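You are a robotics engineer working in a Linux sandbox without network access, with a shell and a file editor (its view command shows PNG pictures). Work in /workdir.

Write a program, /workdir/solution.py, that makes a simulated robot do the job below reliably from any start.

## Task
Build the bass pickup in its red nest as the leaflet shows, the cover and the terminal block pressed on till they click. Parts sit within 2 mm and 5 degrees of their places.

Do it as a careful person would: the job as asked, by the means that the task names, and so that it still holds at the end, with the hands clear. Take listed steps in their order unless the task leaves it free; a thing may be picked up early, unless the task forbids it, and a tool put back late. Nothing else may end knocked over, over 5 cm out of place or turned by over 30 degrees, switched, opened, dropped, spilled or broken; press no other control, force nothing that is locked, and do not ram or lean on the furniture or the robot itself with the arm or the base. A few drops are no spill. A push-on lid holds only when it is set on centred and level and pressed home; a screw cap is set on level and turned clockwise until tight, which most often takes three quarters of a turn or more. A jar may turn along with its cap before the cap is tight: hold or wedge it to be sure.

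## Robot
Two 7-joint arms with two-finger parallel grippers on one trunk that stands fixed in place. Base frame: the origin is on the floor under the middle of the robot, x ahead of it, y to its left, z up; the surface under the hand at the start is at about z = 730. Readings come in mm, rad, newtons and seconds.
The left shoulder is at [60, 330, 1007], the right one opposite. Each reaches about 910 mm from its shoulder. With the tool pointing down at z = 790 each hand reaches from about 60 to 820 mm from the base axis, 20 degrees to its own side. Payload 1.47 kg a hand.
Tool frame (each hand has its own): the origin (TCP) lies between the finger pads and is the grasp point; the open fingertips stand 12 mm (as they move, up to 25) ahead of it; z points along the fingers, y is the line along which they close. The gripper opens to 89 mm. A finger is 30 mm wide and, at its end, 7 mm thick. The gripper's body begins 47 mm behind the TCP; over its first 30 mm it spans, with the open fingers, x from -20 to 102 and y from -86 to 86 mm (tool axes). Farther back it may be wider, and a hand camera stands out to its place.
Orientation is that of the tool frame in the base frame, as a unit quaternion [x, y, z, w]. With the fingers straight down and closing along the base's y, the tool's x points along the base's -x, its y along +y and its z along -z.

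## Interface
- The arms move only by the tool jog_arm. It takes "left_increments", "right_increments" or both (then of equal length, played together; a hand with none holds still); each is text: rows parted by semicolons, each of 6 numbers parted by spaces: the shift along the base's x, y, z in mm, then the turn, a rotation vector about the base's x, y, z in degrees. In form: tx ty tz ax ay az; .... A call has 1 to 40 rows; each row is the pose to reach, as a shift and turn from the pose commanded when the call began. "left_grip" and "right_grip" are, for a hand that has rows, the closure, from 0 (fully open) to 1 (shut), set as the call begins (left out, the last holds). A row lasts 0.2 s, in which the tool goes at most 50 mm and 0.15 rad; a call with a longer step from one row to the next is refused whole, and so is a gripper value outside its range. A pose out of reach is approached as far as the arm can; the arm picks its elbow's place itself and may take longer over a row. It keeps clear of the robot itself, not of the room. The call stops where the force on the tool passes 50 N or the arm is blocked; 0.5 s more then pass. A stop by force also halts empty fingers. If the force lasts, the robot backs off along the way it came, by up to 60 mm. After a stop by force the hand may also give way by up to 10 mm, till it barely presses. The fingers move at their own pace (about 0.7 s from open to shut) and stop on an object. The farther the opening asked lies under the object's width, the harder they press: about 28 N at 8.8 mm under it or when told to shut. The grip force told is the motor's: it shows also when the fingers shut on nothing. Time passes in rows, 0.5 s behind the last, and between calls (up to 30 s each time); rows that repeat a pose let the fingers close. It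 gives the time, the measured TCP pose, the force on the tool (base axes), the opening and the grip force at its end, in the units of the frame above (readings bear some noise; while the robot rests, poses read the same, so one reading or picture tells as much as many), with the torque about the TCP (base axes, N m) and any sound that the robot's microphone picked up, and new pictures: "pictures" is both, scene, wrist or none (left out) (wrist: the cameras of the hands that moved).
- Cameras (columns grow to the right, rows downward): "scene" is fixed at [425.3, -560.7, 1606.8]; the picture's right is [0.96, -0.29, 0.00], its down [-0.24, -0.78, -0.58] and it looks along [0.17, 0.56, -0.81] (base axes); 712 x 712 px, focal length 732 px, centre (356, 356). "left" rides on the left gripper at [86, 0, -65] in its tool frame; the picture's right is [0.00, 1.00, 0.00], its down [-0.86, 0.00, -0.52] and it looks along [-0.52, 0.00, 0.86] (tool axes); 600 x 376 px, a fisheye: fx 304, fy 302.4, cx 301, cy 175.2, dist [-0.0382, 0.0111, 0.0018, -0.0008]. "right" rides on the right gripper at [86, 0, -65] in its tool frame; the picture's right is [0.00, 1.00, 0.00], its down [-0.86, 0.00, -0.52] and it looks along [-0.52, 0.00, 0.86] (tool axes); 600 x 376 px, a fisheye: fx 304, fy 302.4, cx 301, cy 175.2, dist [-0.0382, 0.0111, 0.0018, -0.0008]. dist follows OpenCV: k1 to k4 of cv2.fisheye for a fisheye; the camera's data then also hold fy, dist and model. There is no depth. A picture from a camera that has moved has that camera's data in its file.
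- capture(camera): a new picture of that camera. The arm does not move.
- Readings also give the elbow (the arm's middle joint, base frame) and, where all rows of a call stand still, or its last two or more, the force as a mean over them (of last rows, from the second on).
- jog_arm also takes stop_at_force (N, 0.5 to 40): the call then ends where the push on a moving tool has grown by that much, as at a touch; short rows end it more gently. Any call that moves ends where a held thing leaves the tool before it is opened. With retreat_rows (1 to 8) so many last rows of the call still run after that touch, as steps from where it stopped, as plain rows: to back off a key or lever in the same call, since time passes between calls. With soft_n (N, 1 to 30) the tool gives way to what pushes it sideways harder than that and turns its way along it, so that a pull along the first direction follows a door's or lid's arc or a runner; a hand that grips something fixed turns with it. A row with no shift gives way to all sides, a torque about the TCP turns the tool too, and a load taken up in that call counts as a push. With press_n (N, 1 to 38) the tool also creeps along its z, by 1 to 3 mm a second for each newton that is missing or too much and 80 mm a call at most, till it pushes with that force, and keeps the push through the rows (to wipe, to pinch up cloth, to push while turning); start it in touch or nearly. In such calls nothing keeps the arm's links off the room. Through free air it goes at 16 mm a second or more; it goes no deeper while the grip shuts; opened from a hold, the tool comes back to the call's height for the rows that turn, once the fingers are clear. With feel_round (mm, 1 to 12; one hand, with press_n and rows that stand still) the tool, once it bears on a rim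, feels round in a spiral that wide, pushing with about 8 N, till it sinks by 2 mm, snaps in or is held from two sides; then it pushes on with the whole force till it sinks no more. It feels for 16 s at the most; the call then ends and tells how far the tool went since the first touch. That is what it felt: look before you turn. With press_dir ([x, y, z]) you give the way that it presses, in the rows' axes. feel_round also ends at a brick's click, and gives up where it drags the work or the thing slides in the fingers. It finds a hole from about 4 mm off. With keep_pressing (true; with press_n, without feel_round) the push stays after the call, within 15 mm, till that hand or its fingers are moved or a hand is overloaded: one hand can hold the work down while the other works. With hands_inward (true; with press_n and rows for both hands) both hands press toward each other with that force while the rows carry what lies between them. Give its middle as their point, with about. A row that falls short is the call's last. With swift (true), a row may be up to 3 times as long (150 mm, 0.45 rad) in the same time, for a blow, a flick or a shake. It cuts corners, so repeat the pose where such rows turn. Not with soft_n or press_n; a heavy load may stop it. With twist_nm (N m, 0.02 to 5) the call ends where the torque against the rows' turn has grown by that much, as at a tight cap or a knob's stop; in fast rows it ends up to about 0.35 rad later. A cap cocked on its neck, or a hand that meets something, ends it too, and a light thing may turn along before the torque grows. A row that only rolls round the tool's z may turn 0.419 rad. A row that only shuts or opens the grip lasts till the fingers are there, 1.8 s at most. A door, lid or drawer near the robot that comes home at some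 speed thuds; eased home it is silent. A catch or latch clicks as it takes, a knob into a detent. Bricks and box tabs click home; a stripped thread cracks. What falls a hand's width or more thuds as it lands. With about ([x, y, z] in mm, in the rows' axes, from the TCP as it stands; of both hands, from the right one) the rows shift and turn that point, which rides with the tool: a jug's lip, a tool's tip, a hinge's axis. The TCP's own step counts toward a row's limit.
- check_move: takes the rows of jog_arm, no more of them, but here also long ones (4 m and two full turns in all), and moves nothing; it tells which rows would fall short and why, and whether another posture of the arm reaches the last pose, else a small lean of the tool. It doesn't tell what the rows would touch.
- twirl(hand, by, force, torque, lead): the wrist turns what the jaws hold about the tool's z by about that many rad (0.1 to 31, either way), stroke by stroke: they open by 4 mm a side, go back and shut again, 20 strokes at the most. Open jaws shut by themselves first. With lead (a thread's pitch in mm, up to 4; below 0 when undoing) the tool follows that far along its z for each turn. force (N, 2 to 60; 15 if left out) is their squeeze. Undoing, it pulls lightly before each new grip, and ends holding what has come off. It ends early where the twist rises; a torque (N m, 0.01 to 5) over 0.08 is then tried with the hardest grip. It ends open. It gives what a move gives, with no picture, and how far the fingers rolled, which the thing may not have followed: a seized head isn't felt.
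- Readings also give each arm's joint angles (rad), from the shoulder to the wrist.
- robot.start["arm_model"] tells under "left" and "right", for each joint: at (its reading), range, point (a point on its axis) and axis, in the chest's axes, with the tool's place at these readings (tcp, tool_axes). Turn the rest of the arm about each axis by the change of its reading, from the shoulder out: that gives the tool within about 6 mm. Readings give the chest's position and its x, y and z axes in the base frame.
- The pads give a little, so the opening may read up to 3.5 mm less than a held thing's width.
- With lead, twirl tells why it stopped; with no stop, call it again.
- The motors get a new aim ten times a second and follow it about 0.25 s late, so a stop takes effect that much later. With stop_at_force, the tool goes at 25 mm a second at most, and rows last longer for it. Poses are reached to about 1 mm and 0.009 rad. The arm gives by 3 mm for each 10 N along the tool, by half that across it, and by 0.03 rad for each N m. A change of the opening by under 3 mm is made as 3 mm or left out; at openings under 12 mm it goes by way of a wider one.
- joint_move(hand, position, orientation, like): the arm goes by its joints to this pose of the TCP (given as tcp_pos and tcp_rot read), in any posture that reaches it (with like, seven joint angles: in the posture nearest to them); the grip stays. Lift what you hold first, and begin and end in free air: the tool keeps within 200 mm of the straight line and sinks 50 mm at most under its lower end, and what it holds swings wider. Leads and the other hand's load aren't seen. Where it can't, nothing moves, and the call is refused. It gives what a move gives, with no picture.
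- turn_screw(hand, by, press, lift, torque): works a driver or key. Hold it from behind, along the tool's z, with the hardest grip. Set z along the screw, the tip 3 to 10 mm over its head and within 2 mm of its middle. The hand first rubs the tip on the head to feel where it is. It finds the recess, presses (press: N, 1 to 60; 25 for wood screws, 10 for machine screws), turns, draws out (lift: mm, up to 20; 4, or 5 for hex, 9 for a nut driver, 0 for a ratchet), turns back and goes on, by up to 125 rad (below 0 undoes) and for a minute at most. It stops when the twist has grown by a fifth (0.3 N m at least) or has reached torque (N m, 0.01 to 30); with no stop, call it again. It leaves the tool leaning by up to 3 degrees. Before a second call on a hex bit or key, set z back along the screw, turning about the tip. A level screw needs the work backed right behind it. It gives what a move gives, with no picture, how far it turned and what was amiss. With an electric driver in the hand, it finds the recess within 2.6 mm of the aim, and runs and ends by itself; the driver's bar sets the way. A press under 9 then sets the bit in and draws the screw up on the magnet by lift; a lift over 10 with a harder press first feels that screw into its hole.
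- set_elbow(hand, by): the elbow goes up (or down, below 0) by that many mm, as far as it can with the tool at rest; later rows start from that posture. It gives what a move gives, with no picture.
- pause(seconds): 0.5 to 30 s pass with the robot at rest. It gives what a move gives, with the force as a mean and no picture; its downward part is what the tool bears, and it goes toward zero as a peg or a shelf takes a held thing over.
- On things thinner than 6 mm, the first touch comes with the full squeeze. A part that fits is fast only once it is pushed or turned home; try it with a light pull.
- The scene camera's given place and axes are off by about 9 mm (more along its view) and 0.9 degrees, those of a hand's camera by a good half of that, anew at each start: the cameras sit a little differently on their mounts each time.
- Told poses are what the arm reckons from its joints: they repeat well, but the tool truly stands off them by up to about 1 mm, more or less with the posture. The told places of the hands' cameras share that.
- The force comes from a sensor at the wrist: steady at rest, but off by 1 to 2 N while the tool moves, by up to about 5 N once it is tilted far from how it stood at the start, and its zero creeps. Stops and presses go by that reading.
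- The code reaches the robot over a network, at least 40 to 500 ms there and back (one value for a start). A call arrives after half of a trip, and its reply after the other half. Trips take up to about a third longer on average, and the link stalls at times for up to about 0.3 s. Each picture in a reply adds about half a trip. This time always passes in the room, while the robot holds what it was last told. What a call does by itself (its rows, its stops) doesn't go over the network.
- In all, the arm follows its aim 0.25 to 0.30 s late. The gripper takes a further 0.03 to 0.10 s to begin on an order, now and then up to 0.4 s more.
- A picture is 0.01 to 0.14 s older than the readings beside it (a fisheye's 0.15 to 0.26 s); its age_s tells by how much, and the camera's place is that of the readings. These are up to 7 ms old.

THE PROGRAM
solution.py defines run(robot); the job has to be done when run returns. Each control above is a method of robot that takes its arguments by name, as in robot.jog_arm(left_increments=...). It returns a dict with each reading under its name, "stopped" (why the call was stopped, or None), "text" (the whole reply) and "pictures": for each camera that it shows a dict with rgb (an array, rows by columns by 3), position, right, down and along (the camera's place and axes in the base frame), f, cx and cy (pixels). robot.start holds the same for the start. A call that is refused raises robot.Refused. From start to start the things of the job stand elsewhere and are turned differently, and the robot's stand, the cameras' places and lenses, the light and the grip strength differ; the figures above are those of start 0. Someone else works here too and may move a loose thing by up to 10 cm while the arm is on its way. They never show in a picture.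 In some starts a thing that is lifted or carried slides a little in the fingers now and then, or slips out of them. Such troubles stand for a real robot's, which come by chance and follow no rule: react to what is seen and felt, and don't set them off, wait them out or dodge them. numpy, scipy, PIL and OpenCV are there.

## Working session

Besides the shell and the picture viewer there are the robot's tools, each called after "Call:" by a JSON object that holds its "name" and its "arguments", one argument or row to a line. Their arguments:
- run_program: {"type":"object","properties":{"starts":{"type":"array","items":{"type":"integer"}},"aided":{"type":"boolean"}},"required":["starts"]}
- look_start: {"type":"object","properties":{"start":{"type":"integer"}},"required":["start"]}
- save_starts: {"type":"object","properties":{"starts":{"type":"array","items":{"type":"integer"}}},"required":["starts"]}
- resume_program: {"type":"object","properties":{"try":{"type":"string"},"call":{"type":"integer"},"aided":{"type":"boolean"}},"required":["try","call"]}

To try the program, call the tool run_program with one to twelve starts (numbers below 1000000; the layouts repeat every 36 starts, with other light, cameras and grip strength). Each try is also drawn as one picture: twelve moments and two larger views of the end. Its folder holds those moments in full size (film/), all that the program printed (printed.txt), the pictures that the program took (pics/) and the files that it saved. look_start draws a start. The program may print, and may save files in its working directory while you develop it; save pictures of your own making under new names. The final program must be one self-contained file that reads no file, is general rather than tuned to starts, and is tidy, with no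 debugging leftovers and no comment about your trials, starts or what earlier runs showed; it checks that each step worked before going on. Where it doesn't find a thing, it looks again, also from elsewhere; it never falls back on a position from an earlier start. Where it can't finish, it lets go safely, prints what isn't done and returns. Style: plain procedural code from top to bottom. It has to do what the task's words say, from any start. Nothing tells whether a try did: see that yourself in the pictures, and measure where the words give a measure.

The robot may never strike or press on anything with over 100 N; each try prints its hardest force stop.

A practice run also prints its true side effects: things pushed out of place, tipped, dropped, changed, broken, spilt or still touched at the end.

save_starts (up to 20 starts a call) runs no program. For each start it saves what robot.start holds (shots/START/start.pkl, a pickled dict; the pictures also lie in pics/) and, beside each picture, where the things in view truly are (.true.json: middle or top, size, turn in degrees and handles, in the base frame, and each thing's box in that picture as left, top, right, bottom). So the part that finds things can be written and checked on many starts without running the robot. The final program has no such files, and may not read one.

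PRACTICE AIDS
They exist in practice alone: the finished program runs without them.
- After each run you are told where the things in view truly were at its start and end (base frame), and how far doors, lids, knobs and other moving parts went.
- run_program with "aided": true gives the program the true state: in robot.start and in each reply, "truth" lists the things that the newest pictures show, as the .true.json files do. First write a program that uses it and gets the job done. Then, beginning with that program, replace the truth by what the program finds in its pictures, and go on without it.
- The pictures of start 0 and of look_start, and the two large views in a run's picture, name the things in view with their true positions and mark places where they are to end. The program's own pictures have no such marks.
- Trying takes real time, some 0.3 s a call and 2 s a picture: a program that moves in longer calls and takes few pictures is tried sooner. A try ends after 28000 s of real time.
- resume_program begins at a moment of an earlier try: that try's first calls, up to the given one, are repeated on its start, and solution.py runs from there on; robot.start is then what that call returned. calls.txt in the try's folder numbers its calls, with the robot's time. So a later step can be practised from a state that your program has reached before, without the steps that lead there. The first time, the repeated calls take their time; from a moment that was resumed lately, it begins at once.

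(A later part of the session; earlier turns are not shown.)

View /workdir/v/a.png

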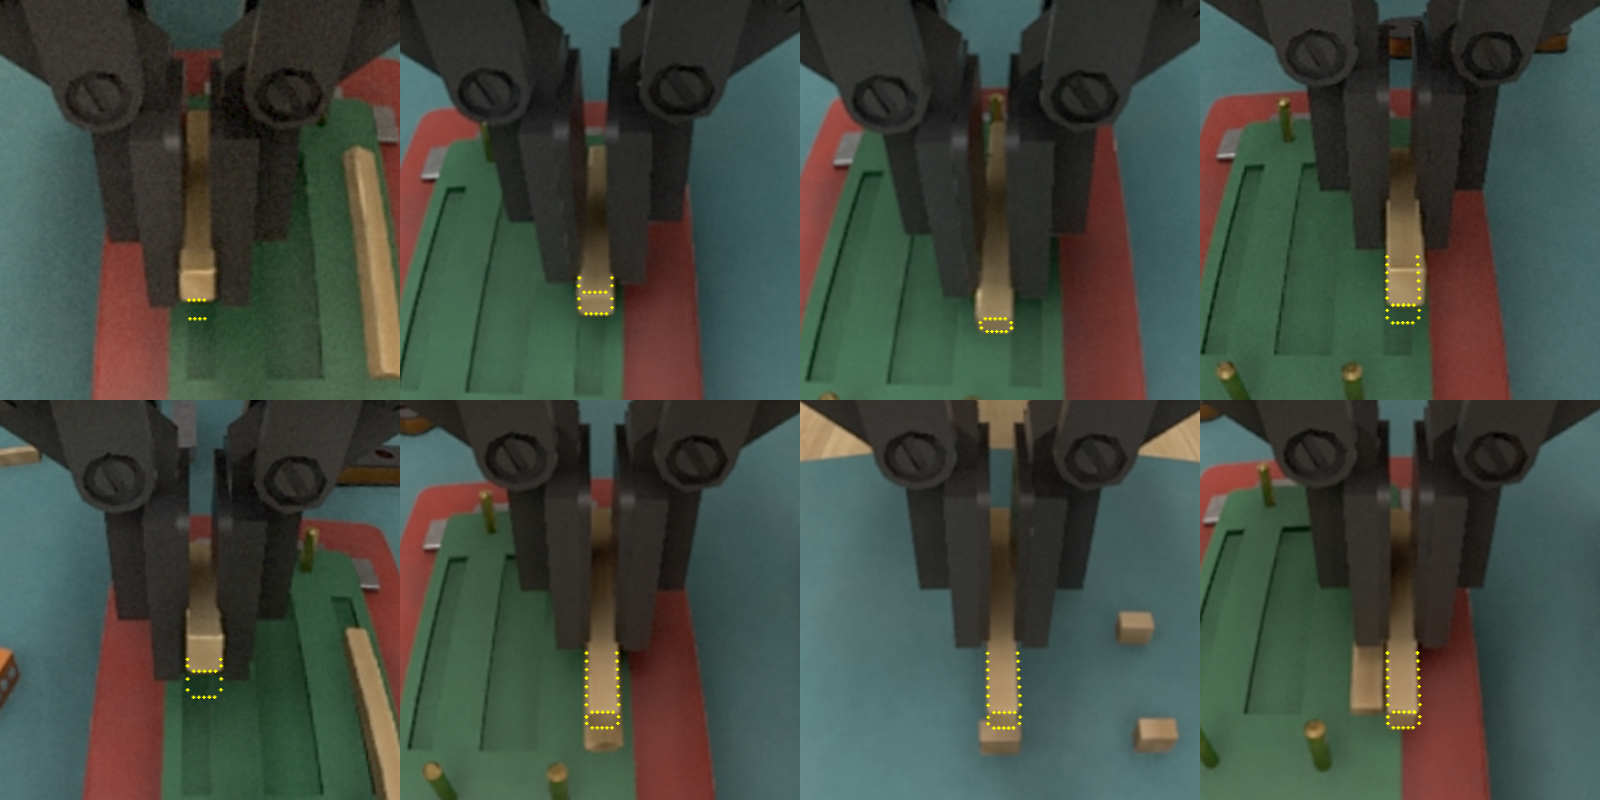

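```bash
cd /workdir && wc -l src/*.py && cat mk.sh && cat src/a_geometry.py src/b_parts.py
```

```text
  209 src/a_geometry.py
  123 src/b_parts.py
  271 src/c_motion.py
  632 src/d_vision.py
  217 src/e_planning.py
  382 src/f_work.py
 1834 total
#!/bin/bash
# mk.sh [extra files]: build solution.py
cd /workdir; cat src/*.py "$@" > solution.py; python3 -m pyflakes solution.py 2>/dev/null | head; python3 -c "compile(open('solution.py').read(),'s','exec')"; wc -l solution.py
from itertools import product

import cv2
import numpy as np
from scipy import ndimage
from scipy.spatial.transform import Rotation

X, Y, Z = np.eye(3)


# ---------------------------------------------------------------- frames (4 x 4, mm)

def frame(place=(0, 0, 0), axes=None):
    pose = np.eye(4)
    pose[:3, 3] = place
    if axes is not None:
        pose[:3, :3] = axes
    return pose


def turn(axis, degrees):
    return frame(axes=cv2.Rodrigues(np.asarray(axis, float) * np.radians(degrees))[0])


def shift(x=0.0, y=0.0, z=0.0):
    return frame((x, y, z))


def inverse(pose):
    return frame(-pose[:3, :3].T @ pose[:3, 3], pose[:3, :3].T)


def carry(pose, points):
    return np.asarray(points, float) @ pose[:3, :3].T + pose[:3, 3]


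def nudge(six):
    """The frame of a shift (mm) and a rotation vector (degrees)."""
    return frame(six[:3], cv2.Rodrigues(np.radians(np.asarray(six[3:6], float)))[0])


def turn_between(start, goal):
    """Rotation vector (degrees, base axes) that takes one frame's axes to another's."""
    return np.degrees(Rotation.from_matrix(goal[:3, :3] @ start[:3, :3].T).as_rotvec())


def unit(vectors):
    vectors = np.asarray(vectors, float)
    return vectors / (np.linalg.norm(vectors, axis=-1, keepdims=True) + 1e-12)


def heading(direction):
    return np.degrees(np.arctan2(direction[1], direction[0]))


def lean(direction):
    """Degrees between a direction and straight up."""
    return np.degrees(np.arccos(np.clip(unit(direction)[2], -1, 1)))


# ---------------------------------------------------------------- lenses

def to_pixels(lens, points):
    """Pixels of points given in the camera's own frame."""
    x, y, z = points[..., 0], points[..., 1], points[..., 2]
    if lens["dist"] is None:
        scale = 1 / np.maximum(z, 1e-6)
    else:
        radius = np.hypot(x, y) + 1e-9
        angle = np.arctan2(radius, z)
        square, (k1, k2, k3, k4) = np.minimum(angle, 1.5) ** 2, lens["dist"]
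        scale = angle * (1 + square * (k1 + square * (k2 + square * (k3 + square * k4)))) / radius
    return np.stack([lens["cx"] + lens["fx"] * scale * x, lens["cy"] + lens["fy"] * scale * y], -1)


def to_rays(lens, pixels):
    """Unit rays of pixels, in the camera's own frame."""
    pixels = np.asarray(pixels, float)
    x = (pixels[..., 0] - lens["cx"]) / lens["fx"]
    y = (pixels[..., 1] - lens["cy"]) / lens["fy"]
    if lens["dist"] is None:
        return unit(np.stack([x, y, np.ones_like(x)], -1))
    bent = np.hypot(x, y) + 1e-9
    angle = bent
    for _ in range(6):
        angle = bent / np.polyval([*lens["dist"][::-1], 1], angle ** 2)
    return np.stack([np.sin(angle) * x / bent, np.sin(angle) * y / bent, np.cos(angle)], -1)


def sample(image, pixels):
    """Values of an image at an array of pixels of any shape."""
    flat = np.clip(pixels, -5, 5000).reshape(-1, 2).astype(np.float32)
    count = len(flat)
    flat = np.concatenate([flat, np.zeros((-count % 1024 or 1024, 2), np.float32)]).reshape(-1, 1024, 2)
    values = cv2.remap(image, flat, None, cv2.INTER_LINEAR, borderMode=cv2.BORDER_REPLICATE)
    return values.reshape(-1, *image.shape[2:])[:count].reshape(*pixels.shape[:-1], *image.shape[2:])


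# ---------------------------------------------------------------- edge models
# An edge model is an array with one row for each sample: its place, the edge's
# direction, the normals of the two faces that meet there, and, for the flank
# of a rod, the rod's signed radius.

def edge(start, end, face_a, face_b, step=2.0, radius=0.0):
    start, end = np.asarray(start, float), np.asarray(end, float)
    count = max(2, int(np.linalg.norm(end - start) / step + 0.37))
    places = start + (end - start) * ((np.arange(count) + 0.5) / count)[:, None]
    rest = np.r_[unit(end - start), face_a, face_b, radius]
    return np.hstack([places, np.tile(rest, (count, 1))])


def arc(x, y, z, radius, face=Z, outward=1, span=(0, 360), count=20):
    angles = np.radians(span[0] + (span[1] - span[0]) * (np.arange(count) + 0.5) / count)
    spokes = np.stack([np.cos(angles), np.sin(angles), np.zeros(count)], 1)
    return np.hstack([spokes * radius + (x, y, z), np.cross(Z, spokes), np.tile(face, (count, 1)),
                      spokes * outward, np.zeros((count, 1))])


def rim(x, y, z, length, width, corner=0.0, face=Z, outward=1, step=2.0):
    """The outline of a level rectangle with rounded corners."""
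    a, b = length / 2, width / 2
    clip = max(corner, 0.6)
    pieces = []
    for s in (1, -1):
        pieces.append(edge((x - a + clip, y + s * b, z), (x + a - clip, y + s * b, z), face, Y * s * outward, step))
        pieces.append(edge((x + s * a, y - b + clip, z), (x + s * a, y + b - clip, z), face, X * s * outward,
                           min(step, width / 6)))
    if corner > 2.5:
        for k, (sx, sy) in enumerate(((1, 1), (-1, 1), (-1, -1), (1, -1))):
            pieces.append(arc(x + sx * (a - corner), y + sy * (b - corner), z, corner, face, outward,
                              (90 * k, 90 * k + 90), 8 if corner > 7 else 3))
    return np.vstack(pieces)


def rod(x, y, low, high, radius, step=1.5):
    return np.vstack([edge((x, y, low), (x, y, high), Z, -Z, step, s * radius) for s in (1, -1)])


def cuboid(x, y, low, high, length, width, step=2.0):
    posts = [edge((x + sx * length / 2, y + sy * width / 2, low + 0.5),
                  (x + sx * length / 2, y + sy * width / 2, high - 0.5), X * sx, Y * sy, step)
             for sx in (1, -1) for sy in (1, -1)]
    return np.vstack([rim(x, y, high, length, width, step=step),
                      rim(x, y, low, length, width, face=-Z, step=step), *posts])


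def cube_faces():
    """The outlines of the six faces of a cube that spans -1 to 1, as rows of points."""
    run, ones = np.linspace(-1, 1, 8), np.ones(8)
    square = np.stack([np.r_[run, ones, -run, -ones], np.r_[-ones, run, ones, -run], np.ones(32)], 1)
    return np.array([np.roll(square * side, axis, 1) for side in (1, -1) for axis in range(3)])


CUBE_FACES = cube_faces()


def box(x, y, low, high, length, width):
    """A solid block, as its frame and half sizes."""
    return shift(x, y, (low + high) / 2), np.array([length, width, high - low]) / 2


def moved(pose, boxes, grow=0.0):
    return [(pose @ centre, half + grow) for centre, half in boxes]


def hidden(eye, points, boxes):
    """Which points have one of the boxes between them and the eye."""
    result = np.zeros(len(points), bool)
    for centre, half in boxes:
        back = inverse(centre)
        origin = carry(back, eye)
        way = carry(back, points) - origin
        way[np.abs(way) < 1e-9] = 1e-9
        near, far = (-half - origin) / way, (half - origin) / way
        enter, leave = np.minimum(near, far).max(1), np.maximum(near, far).min(1)
        result |= (enter < leave) & (enter < 1) & (leave > 0)
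    return result


def gap_to(points, boxes):
    """Distance of each point from the nearest box, negative inside it."""
    result = np.full(len(points), 1e3)
    for centre, half in boxes:
        over = np.abs(carry(inverse(centre), points)) - half
        result = np.minimum(result, np.linalg.norm(np.maximum(over, 0), axis=1) + np.minimum(over.max(1), 0))
    return result


def lift_needed(tools, boxes, around):
    """For each tool frame, how far it must rise before its boxes clear the boxes around (below 0: room to spare)."""
    placed = tools[:, None] @ np.array([centre for centre, _ in boxes])
    halves = np.array([half for _, half in boxes])
    stands, sizes = np.array([centre for centre, _ in around]), np.array([half for _, half in around])
    extents = (np.abs(placed[..., :3, :3]) @ halves[..., None])[..., 0]
    spans = (np.abs(stands[:, :3, :3]) @ sizes[..., None])[..., 0]
    apart = placed[:, :, None, :3, 3] - stands[:, :3, 3]
    apart[..., :2] = np.abs(apart[..., :2])
    n, b, m = np.nonzero((apart < extents[:, :, None] + spans + (0, 0, 20)).all(-1))
    own, other = placed[n, b, :3, :3], stands[m, :3, :3]
    a, c = own.transpose(0, 2, 1), other.transpose(0, 2, 1)
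    axes = np.concatenate([a, c, np.cross(a[:, :, None], c[:, None]).reshape(-1, 9, 3)], 1)
    touch = np.abs(axes @ own) @ halves[b, :, None] + np.abs(axes @ other) @ sizes[m, :, None] + 1e-4
    offset = axes @ (placed[n, b, :3, 3] - stands[m, :3, 3])[..., None]
    rate = np.where(np.abs(axes[..., 2:]) < 1e-9, 1e-9, axes[..., 2:])
    first, second = ((-touch - offset) / rate)[..., 0], ((touch - offset) / rate)[..., 0]
    low, high = np.minimum(first, second).max(1), np.maximum(first, second).min(1)
    result = np.full(len(tools), -20.0)
    np.maximum.at(result, n[low < high], high[low < high])
    return result


# ---------------------------------------------------------------- the parts
# A part's frame lies in the middle of its body, with z up as the part sits in the
# pickup. The jaws take it across y. The nest's frame lies on its top, amid its guides,
# with x toward the header's end.

SIZE = {"baseplate": (126.4, 54, 5), "spacer": (62, 6, 6), "magnet": (62, 12, 6),
        "cream": (95, 22, 13), "black": (95, 22, 13), "pole": (9, 9, 22),
        "cover": (101.5, 52.2, 19.4), "block": (12, 22, 15), "pair of pins": (3, 26.4, 15)}
MIDDLE, ROW, PITCH, PIN, SIDE_POCKET, HEADER = -10.0, 11.7, 19.05, 42.7, 20.2, 54.5
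HOLES = [(k - 1.5) * PITCH for k in range(4)]
NEST_HEIGHT, MAT_HEIGHT, REST_HEIGHT, GUIDE_HEIGHT = 22.0, 10.0, 8.0, 2.0

# The leaflet's steps: each part's name and its seat (the baseplate's on the nest, the others' on the baseplate).
SEATS = {"baseplate": shift(0, 0, 2.5),
         "spacer 1": shift(MIDDLE, SIDE_POCKET, 3.2), "spacer 2": shift(MIDDLE, -SIDE_POCKET, 3.2),
         "magnet": shift(MIDDLE, 0, 3.2),
         "cream bobbin": shift(MIDDLE, ROW, 13), "black bobbin": shift(MIDDLE, -ROW, 13),
         **{f"pole {k + 1}": shift(MIDDLE + HOLES[k % 4], ROW if k < 4 else -ROW, 13.5) for k in range(8)},
         "cover": shift(MIDDLE, 0, 12.2), "block": shift(HEADER, 0, 10)}

# How far above its seat a part first meets what guides it, and from how high it may slide home alone.
ENTRY = {"baseplate": 2.5, "spacer": 2.5, "magnet": 2.5, "cream": 11.5, "black": 11.5,
         "pole": 16.5, "cover": 16.5, "block": 7.0}
SLIDE = {"baseplate": 0.5, "spacer": 0.6, "magnet": 0.6, "cream": 6.5, "black": 6.5,
         "pole": 10.0, "cover": 0.0, "block": 0.0}
# How far above its seat a part may stop and yet surely be in its guides; the flat ones are always felt in.
SURELY_IN = {"cream": 3.0, "black": 3.0, "pole": 3.5, "cover": 3.0, "block": 1.5}
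FEEL_FORCE = {"cover": 10, "block": 22}
CLICKING = ("cover", "block")


def kind_of(name):
    return name.split()[0]


def edges_of_nest():
    guides = [rim(s * 67, 0, 1.8, 6, 40) for s in (1, -1)]
    guides += [rim(s * 55.7, t * 30.8, 1.8, 13.5, 6) for s in (1, -1) for t in (1, -1)]
    return np.vstack([rim(-2, 0, -1.9, 176, 90, 6, step=3), *guides])


def edges_of_baseplate():
    length, width, _ = SIZE["baseplate"]
    pieces = [rim(0, 0, 2.5, length, width, 3), rim(0, 0, -2.5, length, width, 3, face=-Z),
              cuboid(HEADER, 0, 2.5, 9.5, 5, 15, 1.2), rim(MIDDLE, 0, 2.5, 63.2, 13.1, outward=-1, step=3)]
    for s in (1, -1):
        pieces.append(rim(MIDDLE, s * SIDE_POCKET, 2.5, 63.2, 7, outward=-1, step=3))
        pieces += [rod(MIDDLE + t * PIN, s * ROW, 3.5, 14.5, 1.5) for t in (1, -1)]
    return np.vstack(pieces)


def edges_of_bobbin():
    return np.vstack([rim(0, 0, 6.5, 95, 22, 9), rim(0, 0, -6.5, 95, 22, 9, face=-Z),
                      *[arc(x, 0, 6.5, 5, outward=-1) for x in HOLES],
                      *[arc(s * PIN, 0, 6.5, 2, outward=-1, count=8) for s in (1, -1)]])


def edges_of_cover():
    length, width, height = SIZE["cover"]
    return np.vstack([rim(0, 0, height / 2, length, width, 3), rim(0, 0, -height / 2, length, width, 3, face=-Z),
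                      *[arc(x, s * ROW, height / 2, 5.5, outward=-1, count=16) for x in HOLES for s in (1, -1)]])


def edges_of_pole():
    return np.vstack([arc(0, 0, 11, 4, count=24), arc(0, 0, -11, 4, face=-Z, count=24), rod(0, 0, -9.5, 9.5, 4.5)])


EDGES = {"nest": edges_of_nest(), "baseplate": edges_of_baseplate(),
         "spacer": cuboid(0, 0, -3, 3, 62, 6), "magnet": cuboid(0, 0, -3, 3, 62, 12),
         "cream": edges_of_bobbin(), "black": edges_of_bobbin(), "pole": edges_of_pole(),
         "cover": edges_of_cover(), "block": cuboid(0, 0, -7.5, 7.5, 12, 22, 1.2)}

OUTLINES = {kind: np.vstack([rim(0, 0, s * height / 2, length, width, corner, face=s * Z) for s in (1, -1)])
            for kind, corner in (("baseplate", 3), ("cream", 9), ("black", 9), ("cover", 3))
            for length, width, height in [SIZE[kind]]}
OUTLINES.update({kind: EDGES[kind] for kind in ("spacer", "magnet", "pole", "block")})
OUTLINES["disc"] = arc(0, 0, 11, 4.2, count=32)
OUTLINES["disc"][:, 9:12] -= 1.5 * Z

SOLIDS = {kind: [(frame(), np.array(size) / 2)] for kind, size in SIZE.items()}
SOLIDS["baseplate"] += [box(HEADER, 0, 2.5, 9.5, 5, 15)]
SOLIDS["baseplate"] += [box(MIDDLE + t * PIN, s * ROW, 2.5, 17.5, 3, 3) for s in (1, -1) for t in (1, -1)]
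SOLIDS["nest"] = [box(-2, 0, -NEST_HEIGHT, 0, 176, 90), *[box(s * 67, 0, 0, GUIDE_HEIGHT, 6, 40) for s in (1, -1)],
                  *[box(s * 55.7, t * 30.8, 0, GUIDE_HEIGHT, 13.5, 6) for s in (1, -1) for t in (1, -1)]]


def spins_of(kind):
    """The turns about its own z that leave a part looking the same."""
    step = {"baseplate": 360, "pole": 15}.get(kind, 180)
    return np.array([turn(Z, angle) for angle in range(0, 360, step)])


def is_slim(kind):
    return SIZE[kind][0] > 4 * SIZE[kind][1]


def on_side(pose):
    return abs(pose[2, 1]) > 0.85


def roll_of(pose):
    """How many degrees a part is rolled about its y, away from upright, to the nearest quarter turn."""
    return 0 if on_side(pose) else int(90 * round(np.degrees(np.arctan2(-pose[2, 0], pose[2, 2])) / 90)) % 360


def lying(pose):
    """The quarter turns by which a part lies away from upright."""
    return turn(X, 90 * np.sign(pose[2, 1])) if on_side(pose) else turn(Y, roll_of(pose))


def resting(kind, pose):
    """A frame amid a part with z up as it lies, and the part's sizes along that frame's axes."""
    return pose @ inverse(lying(pose)), np.abs(lying(pose)[:3, :3]) @ SIZE[kind]


def corners_of(kind):
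    return np.array(list(product((-0.5, 0.5), repeat=3))) * SIZE[kind]


def half_height(kind, pose):
    return np.abs(pose[2, :3]) @ SIZE[kind] / 2
```

```bash
cd /workdir && cat src/c_motion.py
```

```text
# ---------------------------------------------------------------- what is known

HANDS = ("right", "left")
SIDE = {"left": 1, "right": -1}
DOWN = turn(Y, 180)
MOUNT = frame((86.2, 0, -65), np.array([[0, 1, 0], [-0.8563, 0, -0.5165], [-0.5165, 0, 0.8563]]).T)
ELBOW_OUT = [-1.0, 1.5, 2.0, 1.96, -1.3, 1.95, -2.1]
FULL_OPEN = 89.0
ELBOW_ROOM = 695.0    # how far to the side of the nest an elbow may go, for the room's wall

session = {}    # the robot, and the hand that is at work
arms = {}       # for each hand: its last readings and its camera's calibration
bench = {}      # the nest, the mat and the fixed things around them
loose = {}      # for each kind, the poses of the parts that lie about
fitted = {}     # for each part that is in, its pose on the baseplate (the baseplate's on the nest)


def pose_in_nest(name):
    on_nest = bench["nest"] @ fitted["baseplate"]
    return on_nest if name == "baseplate" else on_nest @ fitted[name]


def assembly(berths={}):
    """Boxes for the nest and all that is in it, some kinds with a berth around them."""
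    boxes = moved(bench["nest"], SOLIDS["nest"])
    for name in fitted:
        boxes += moved(pose_in_nest(name), SOLIDS[kind_of(name)], berths.get(kind_of(name), 0) * (X + Y))
    return boxes


def others(kind, but):
    """The poses of the loose parts of a kind, except for one that lies at that pose."""
    return [pose for pose in loose[kind] if but is None or not np.allclose(pose[:3, 3], but[:3, 3])]


def obstacles(but=None):
    """Boxes for all that a hand could hit, except the loose part at that pose."""
    if "racks" not in bench:
        return [box(650, 0, 600, 800, 900, 1400)]
    boxes = bench["floors"] + bench["leaflet"] + bench["racks"] + assembly({"pole": 0.7, "cover": 3.5})
    for kind in loose:
        boxes += [solid for pose in others(kind, but) for solid in moved(pose, SOLIDS[kind], (2.5, 2.5, 1.0))]
    return boxes


# ---------------------------------------------------------------- the arms

def fingertip(width):
    """How far the fingertips stand ahead of the TCP at an opening."""
    return np.sqrt(55 ** 2 - (width / 2 - 9) ** 2) - 29.6


def hand_boxes(narrow, wide):
    """Boxes, in the tool's frame, for all that the hand fills between two openings."""
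    tip = fingertip(np.clip(18, narrow, wide))
    boxes = [box(0, 0, -47, tip - 40, 40, wide + 72), box(0, 0, -77, -47, 42, 172), box(82, 0, -110, -47, 44, 50),
             box(0, 0, -140, -77, 90, 130), box(0, 0, -200, -140, 160, 160), box(0, 0, -320, -200, 220, 220)]
    inner = narrow / 2 + 0.3
    for outer, back, front in ((wide / 2 + 7.6, tip - 16.5, tip), (wide / 2 + 12.6, tip - 40, tip - 16)):
        boxes += [box(0, s * (inner + outer) / 2, back, front, 30, outer - inner) for s in (1, -1)]
    return boxes


def to_shoulder(hand, tools):
    """From the wrist to the shoulder, for one tool frame or a stack of them."""
    return np.array([60, 330 * SIDE[hand], 1007]) - (tools[..., :3, 3] - 246.8 * tools[..., :3, 2])


def to_elbow(hand, tools, outward):
    """From the wrist to the elbow, when that share of the arm's bend points out to the side."""
    way = to_shoulder(hand, tools)
    bend = np.sqrt(np.maximum(361 ** 2 - np.sum(way ** 2, -1, keepdims=True) / 4, 0))
    return 0.55 * way + outward * bend * SIDE[hand] * unit(np.cross(way, Z))


def elbow_room(hand, tools):
    """How much farther out the elbow could go."""
    out = 330 + SIDE[hand] * (to_elbow(hand, tools, 0.92) - to_shoulder(hand, tools))[..., 1]
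    return ELBOW_ROOM + (SIDE[hand] * bench["nest"][1, 3] if "nest" in bench else -145) - out


def wrist_angle(hand, tools):
    """The angle (degrees) that the last joint would take, with the elbow held out to the side."""
    elbow = to_elbow(hand, tools, 0.8)
    seen = np.arctan2(np.sum(elbow * tools[..., :3, 1], -1), np.sum(elbow * tools[..., :3, 0], -1))
    return (SIDE[hand] * np.degrees(seen) + 10.6) % 360 - 180


def strain(hand, tools):
    """How awkward tool frames are for an arm: zero at ease, infinite out of reach."""
    way = to_shoulder(hand, tools)
    span = np.linalg.norm(way, axis=-1)
    along = np.sum(way * tools[..., :3, 2], -1)
    stretch = np.hypot(along, np.sqrt(span ** 2 - along ** 2) - 76)
    wrist, room = np.abs(wrist_angle(hand, tools)), elbow_room(hand, tools)
    cost = sum(np.maximum(excess, 0) ** 2 for excess in (
        (stretch - 615) / 20, (wrist - 130) / 15, (along / span - 0.3) / 0.2, (380 - span) / 40, (20 - room) / 12))
    beyond = (stretch > 641) | (wrist > 158) | (along > 0.65 * span) | (span < 300) | (room < 0)
    return np.where(beyond | (tools[..., 2, 2] > -0.53), np.inf, cost)


def note(reply):
    """Take over a reply's readings, and return a view for each hand camera's picture in it."""
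    views = {}
    session["clicks"] += any(word in str(reply.get("heard")) for word in ("click", "snap"))
    for hand, arm in arms.items():
        arm.update(told=frame(reply[hand + "_tcp_pos"], Rotation.from_quat(reply[hand + "_tcp_rot"]).as_matrix()),
                   width=reply[hand + "_width"], squeeze=reply[hand + "_gripper_force"],
                   wrist=np.degrees(reply[hand + "_joint angles"][6]))
        picture = reply["pictures"].get(hand)
        if picture:
            views[hand] = {"hand": hand, "told": arm["told"], "width": arm["width"], "rgb": picture["rgb"],
                           "light": (picture["rgb"].astype(np.float32) / 255) ** 2.2,
                           "fx": picture["f"], "fy": picture["fy"], "cx": picture["cx"], "cy": picture["cy"],
                           "dist": list(picture["dist"])}
    return views


def tool(hand):
    return frame(arms[hand]["offset"]) @ arms[hand]["told"]


def aim(hand):
    """The pose that a hand was last told to take. The tool stands within a millimetre of it."""
    return frame(arms[hand]["offset"]) @ arms[hand]["aim"]


def settle(hand, sent=None):
    """Keep track of a hand's aim: the pose that it was sent to, drawn toward the readings."""
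    arm = arms[hand]
    arm["aim"] = arm["told"]
    if sent is not None:
        way, swing = (sent - tool(hand))[:3, 3], turn_between(tool(hand), sent)
        if np.linalg.norm(way) < 2 and np.linalg.norm(swing) < 1.5:
            arm["aim"] = frame(arm["told"][:3, 3] + 0.75 * way, (turn(swing, 0.75) @ arm["told"])[:3, :3])


def raised(pose, height, up=Z):
    return frame(height * up) @ pose


def between(start, goal, step=45.0):
    """Frames on the straight, shortest way to a goal, each within one row of the last."""
    way, swing = goal[:3, 3] - start[:3, 3], turn_between(start, goal)
    count = max(1, int(np.ceil(max(np.linalg.norm(way) / step, np.linalg.norm(swing) / 8))))
    return [frame(start[:3, 3] + way * k / count, (turn(swing, k / count) @ start)[:3, :3])
            for k in range(1, count + 1)]


def rows_text(start, frames):
    rows = [np.r_[pose[:3, 3] - start[:3, 3], turn_between(start, pose)] for pose in frames]
    return "; ".join(" ".join(f"{value:.3f}" for value in row) for row in rows)


def jog(hand, frames, opening=None, look=False, **options):
    """Move a hand through frames. Returns the reply, with the view under "view" if one was asked for."""
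    frames = list(frames) + [frames[-1]] * (2 if look else 0)
    if opening is not None:
        options[hand + "_grip"] = float(np.clip(1 - opening / FULL_OPEN, 0, 1))
    while True:
        rows, frames = frames[:40], frames[40:]
        options[hand + "_increments"] = rows_text(aim(hand), rows)
        reply = session["robot"].jog_arm(pictures="wrist" if look and not frames else "none", **options)
        reply["view"] = note(reply).get(hand)
        settle(hand, None if reply["stopped"] or "press_n" in options else rows[-1])
        if not frames or reply["stopped"]:
            return reply
        frames = between(aim(hand), frames[0], 48)[:-1] + frames


def route(hand, start, goal, wrist):
    """Frames from start to goal, with the hand turning the way round that its wrist allows."""
    swing = np.cross(start[:3, 2], goal[:3, 2])
    swing = unit(swing) * np.degrees(np.arctan2(np.linalg.norm(swing), start[:3, 2] @ goal[:3, 2]))
    twist = heading((turn(swing, 1) @ start)[:3, :3].T @ goal[:3, 0])
    twist += 360 * round((SIDE[hand] * (wrist - wrist_angle(hand, goal)) - twist) / 360)
    way = goal[:3, 3] - start[:3, 3]
    count = int(max(np.linalg.norm(way) / 40, (abs(twist) + np.linalg.norm(swing)) / 7.9)) + 1
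    return np.array([frame(start[:3, 3] + way * part, (turn(swing, part) @ start @ turn(Z, twist * part))[:3, :3])
                     for part in np.arange(count + 1) / count])


def safe_route(hand, goal, boxes):
    """A route that rises over all in its way, and swerves toward the robot round what is too tall."""
    start = aim(hand)
    straight = route(hand, start, goal, arms[hand]["wrist"])
    boxes, around = moved(frame(), boxes, 5.0), obstacles()
    choices = []
    for swerve in (0, 40, 80, 130):
        path = straight.copy()
        path[:, 0, 3] -= swerve * np.sin(np.linspace(0, np.pi, len(path))) ** 0.5
        needed = path[:, 2, 3] + lift_needed(path, boxes, around) + 6
        needed = ndimage.maximum_filter1d(np.maximum(needed, path[:, 2, 3]), 3, mode="nearest")
        path[:, 2, 3] = np.minimum(np.maximum.accumulate(needed), np.maximum.accumulate(needed[::-1])[::-1])
        excess = path[:, 2, 3].max() - straight[:, 2, 3].max()
        choices.append((max(excess - 60, 0) + 0.1 * swerve + 20 * np.isinf(strain(hand, path)).sum(), path))
        if choices[-1][0] <= 0.1 * swerve:
            break
    path = min(choices, key=lambda choice: choice[0])[1]
    frames = between(start, path[0], 15) + [path[0]] if path[0][2, 3] > start[2, 3] + 0.5 else []
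    for here, there in zip(path[:-1], path[1:]):
        frames += between(here, there)
    return frames + (between(path[-1], goal, 20) if path[-1][2, 3] > goal[2, 3] + 0.01 else [])


def travel(hand, goal, opening=None, load=(), look=False):
    """Bring a hand to a goal through free air, after the other hand has made room. It stops if its load falls."""
    other = session.get("hand")
    session["hand"] = hand
    if other not in (None, hand):
        park(other)
    width = arms[hand]["width"]
    boxes = hand_boxes(*sorted((width, width if opening is None else opening))) + list(load)
    for _ in range(3):
        reply = jog(hand, safe_route(hand, goal, boxes), opening, look)
        if not reply["stopped"] or (load and arms[hand]["width"] < width - 2.5):
            return reply
        jog(hand, between(aim(hand), frame((-15, 0, 35)) @ aim(hand), 10))
    raise RuntimeError(reply["stopped"])


def park(hand):
    """Take an empty hand out to its own side, turning it only as far as needed."""
    goals = np.array([shift(x, y * SIDE[hand], 950) @ turn(Z, yaw) @ DOWN
                      for x, y, yaw in product((420, 490, 560), (470, 420, 370, 320), range(0, 360, 15))])
    turning = np.abs(wrist_angle(hand, goals) - arms[hand]["wrist"])
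    goal = goals[np.argmin(strain(hand, goals) + turning / 40 + goals[:, 0, 3] / 150 - np.abs(goals[:, 1, 3]) / 50)]
    width = arms[hand]["width"]
    jog(hand, safe_route(hand, goal, hand_boxes(width, width)))


def viewpoint(hands, point, distance, sights=(Z,), yaw=None):
    """The hand and the tool frame that best see a point from one of these directions, and from about that yaw."""
    choices = []
    for hand in hands:
        across = unit(np.cross(Z, to_shoulder(hand, frame(point))))
        for tilt, angle, aside in product((0, 10, 20, 30, 40), range(0, 360, 15), (0, -22, 22)):
            pose = turn(across, tilt) @ turn(Z, angle) @ DOWN
            aim = pose @ MOUNT @ turn(X, 4) @ turn(Y, aside) @ shift(z=distance)
            pose[:3, 3] = point - aim[:3, 3]
            off = np.degrees(np.arccos(np.clip(np.max(unit(sights) @ -aim[:3, 2]), -1, 1)))
            away = (np.linalg.norm(turn_between(tool(hand), pose)) / 150 if yaw is None
                    else abs((angle - yaw + 180) % 360 - 180) / 20)
            choices.append((strain(hand, pose) + tilt / 10 + abs(aside) / 12 + (off / 22) ** 2 + away
                            + (0 if hand == session.get("hand") else 1), hand, pose))
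    clear = lift_needed(np.array([pose for _, _, pose in choices]), hand_boxes(12, FULL_OPEN), obstacles()) < -12
    cost, hand, pose = min(((cost if ok else np.inf, hand, pose) for (cost, hand, pose), ok in zip(choices, clear)),
                           key=lambda choice: choice[0])
    return (hand, pose) if np.isfinite(cost) else (None, None)


def get_ready(robot):
    """Take the first readings and swing both elbows out, which lets each hand cross the middle."""
    for known in (session, arms, bench, loose, fitted):
        known.clear()
    session.update(robot=robot, failed=[], clicks=0)
    for hand in HANDS:
        arms[hand] = {"offset": np.zeros(3), "mount": MOUNT}
    note(robot.start)
    for hand, place in (("right", [480, -370, 980]), ("left", [540, 200, 980])):
        note(robot.joint_move(hand=hand, position=place, orientation=[0, 1, 0, 0], like=ELBOW_OUT))
        settle(hand)


def survey_pose(hand, x, y, z):
    """The tool frame that has a hand's camera look down on the bench from that place."""
    pose = turn(Z, 90 * SIDE[hand]) @ turn(Y, 15) @ DOWN
    pose[:3, 3] = np.array([x, y, z]) - (pose @ MOUNT)[:3, 3]
    return pose
```

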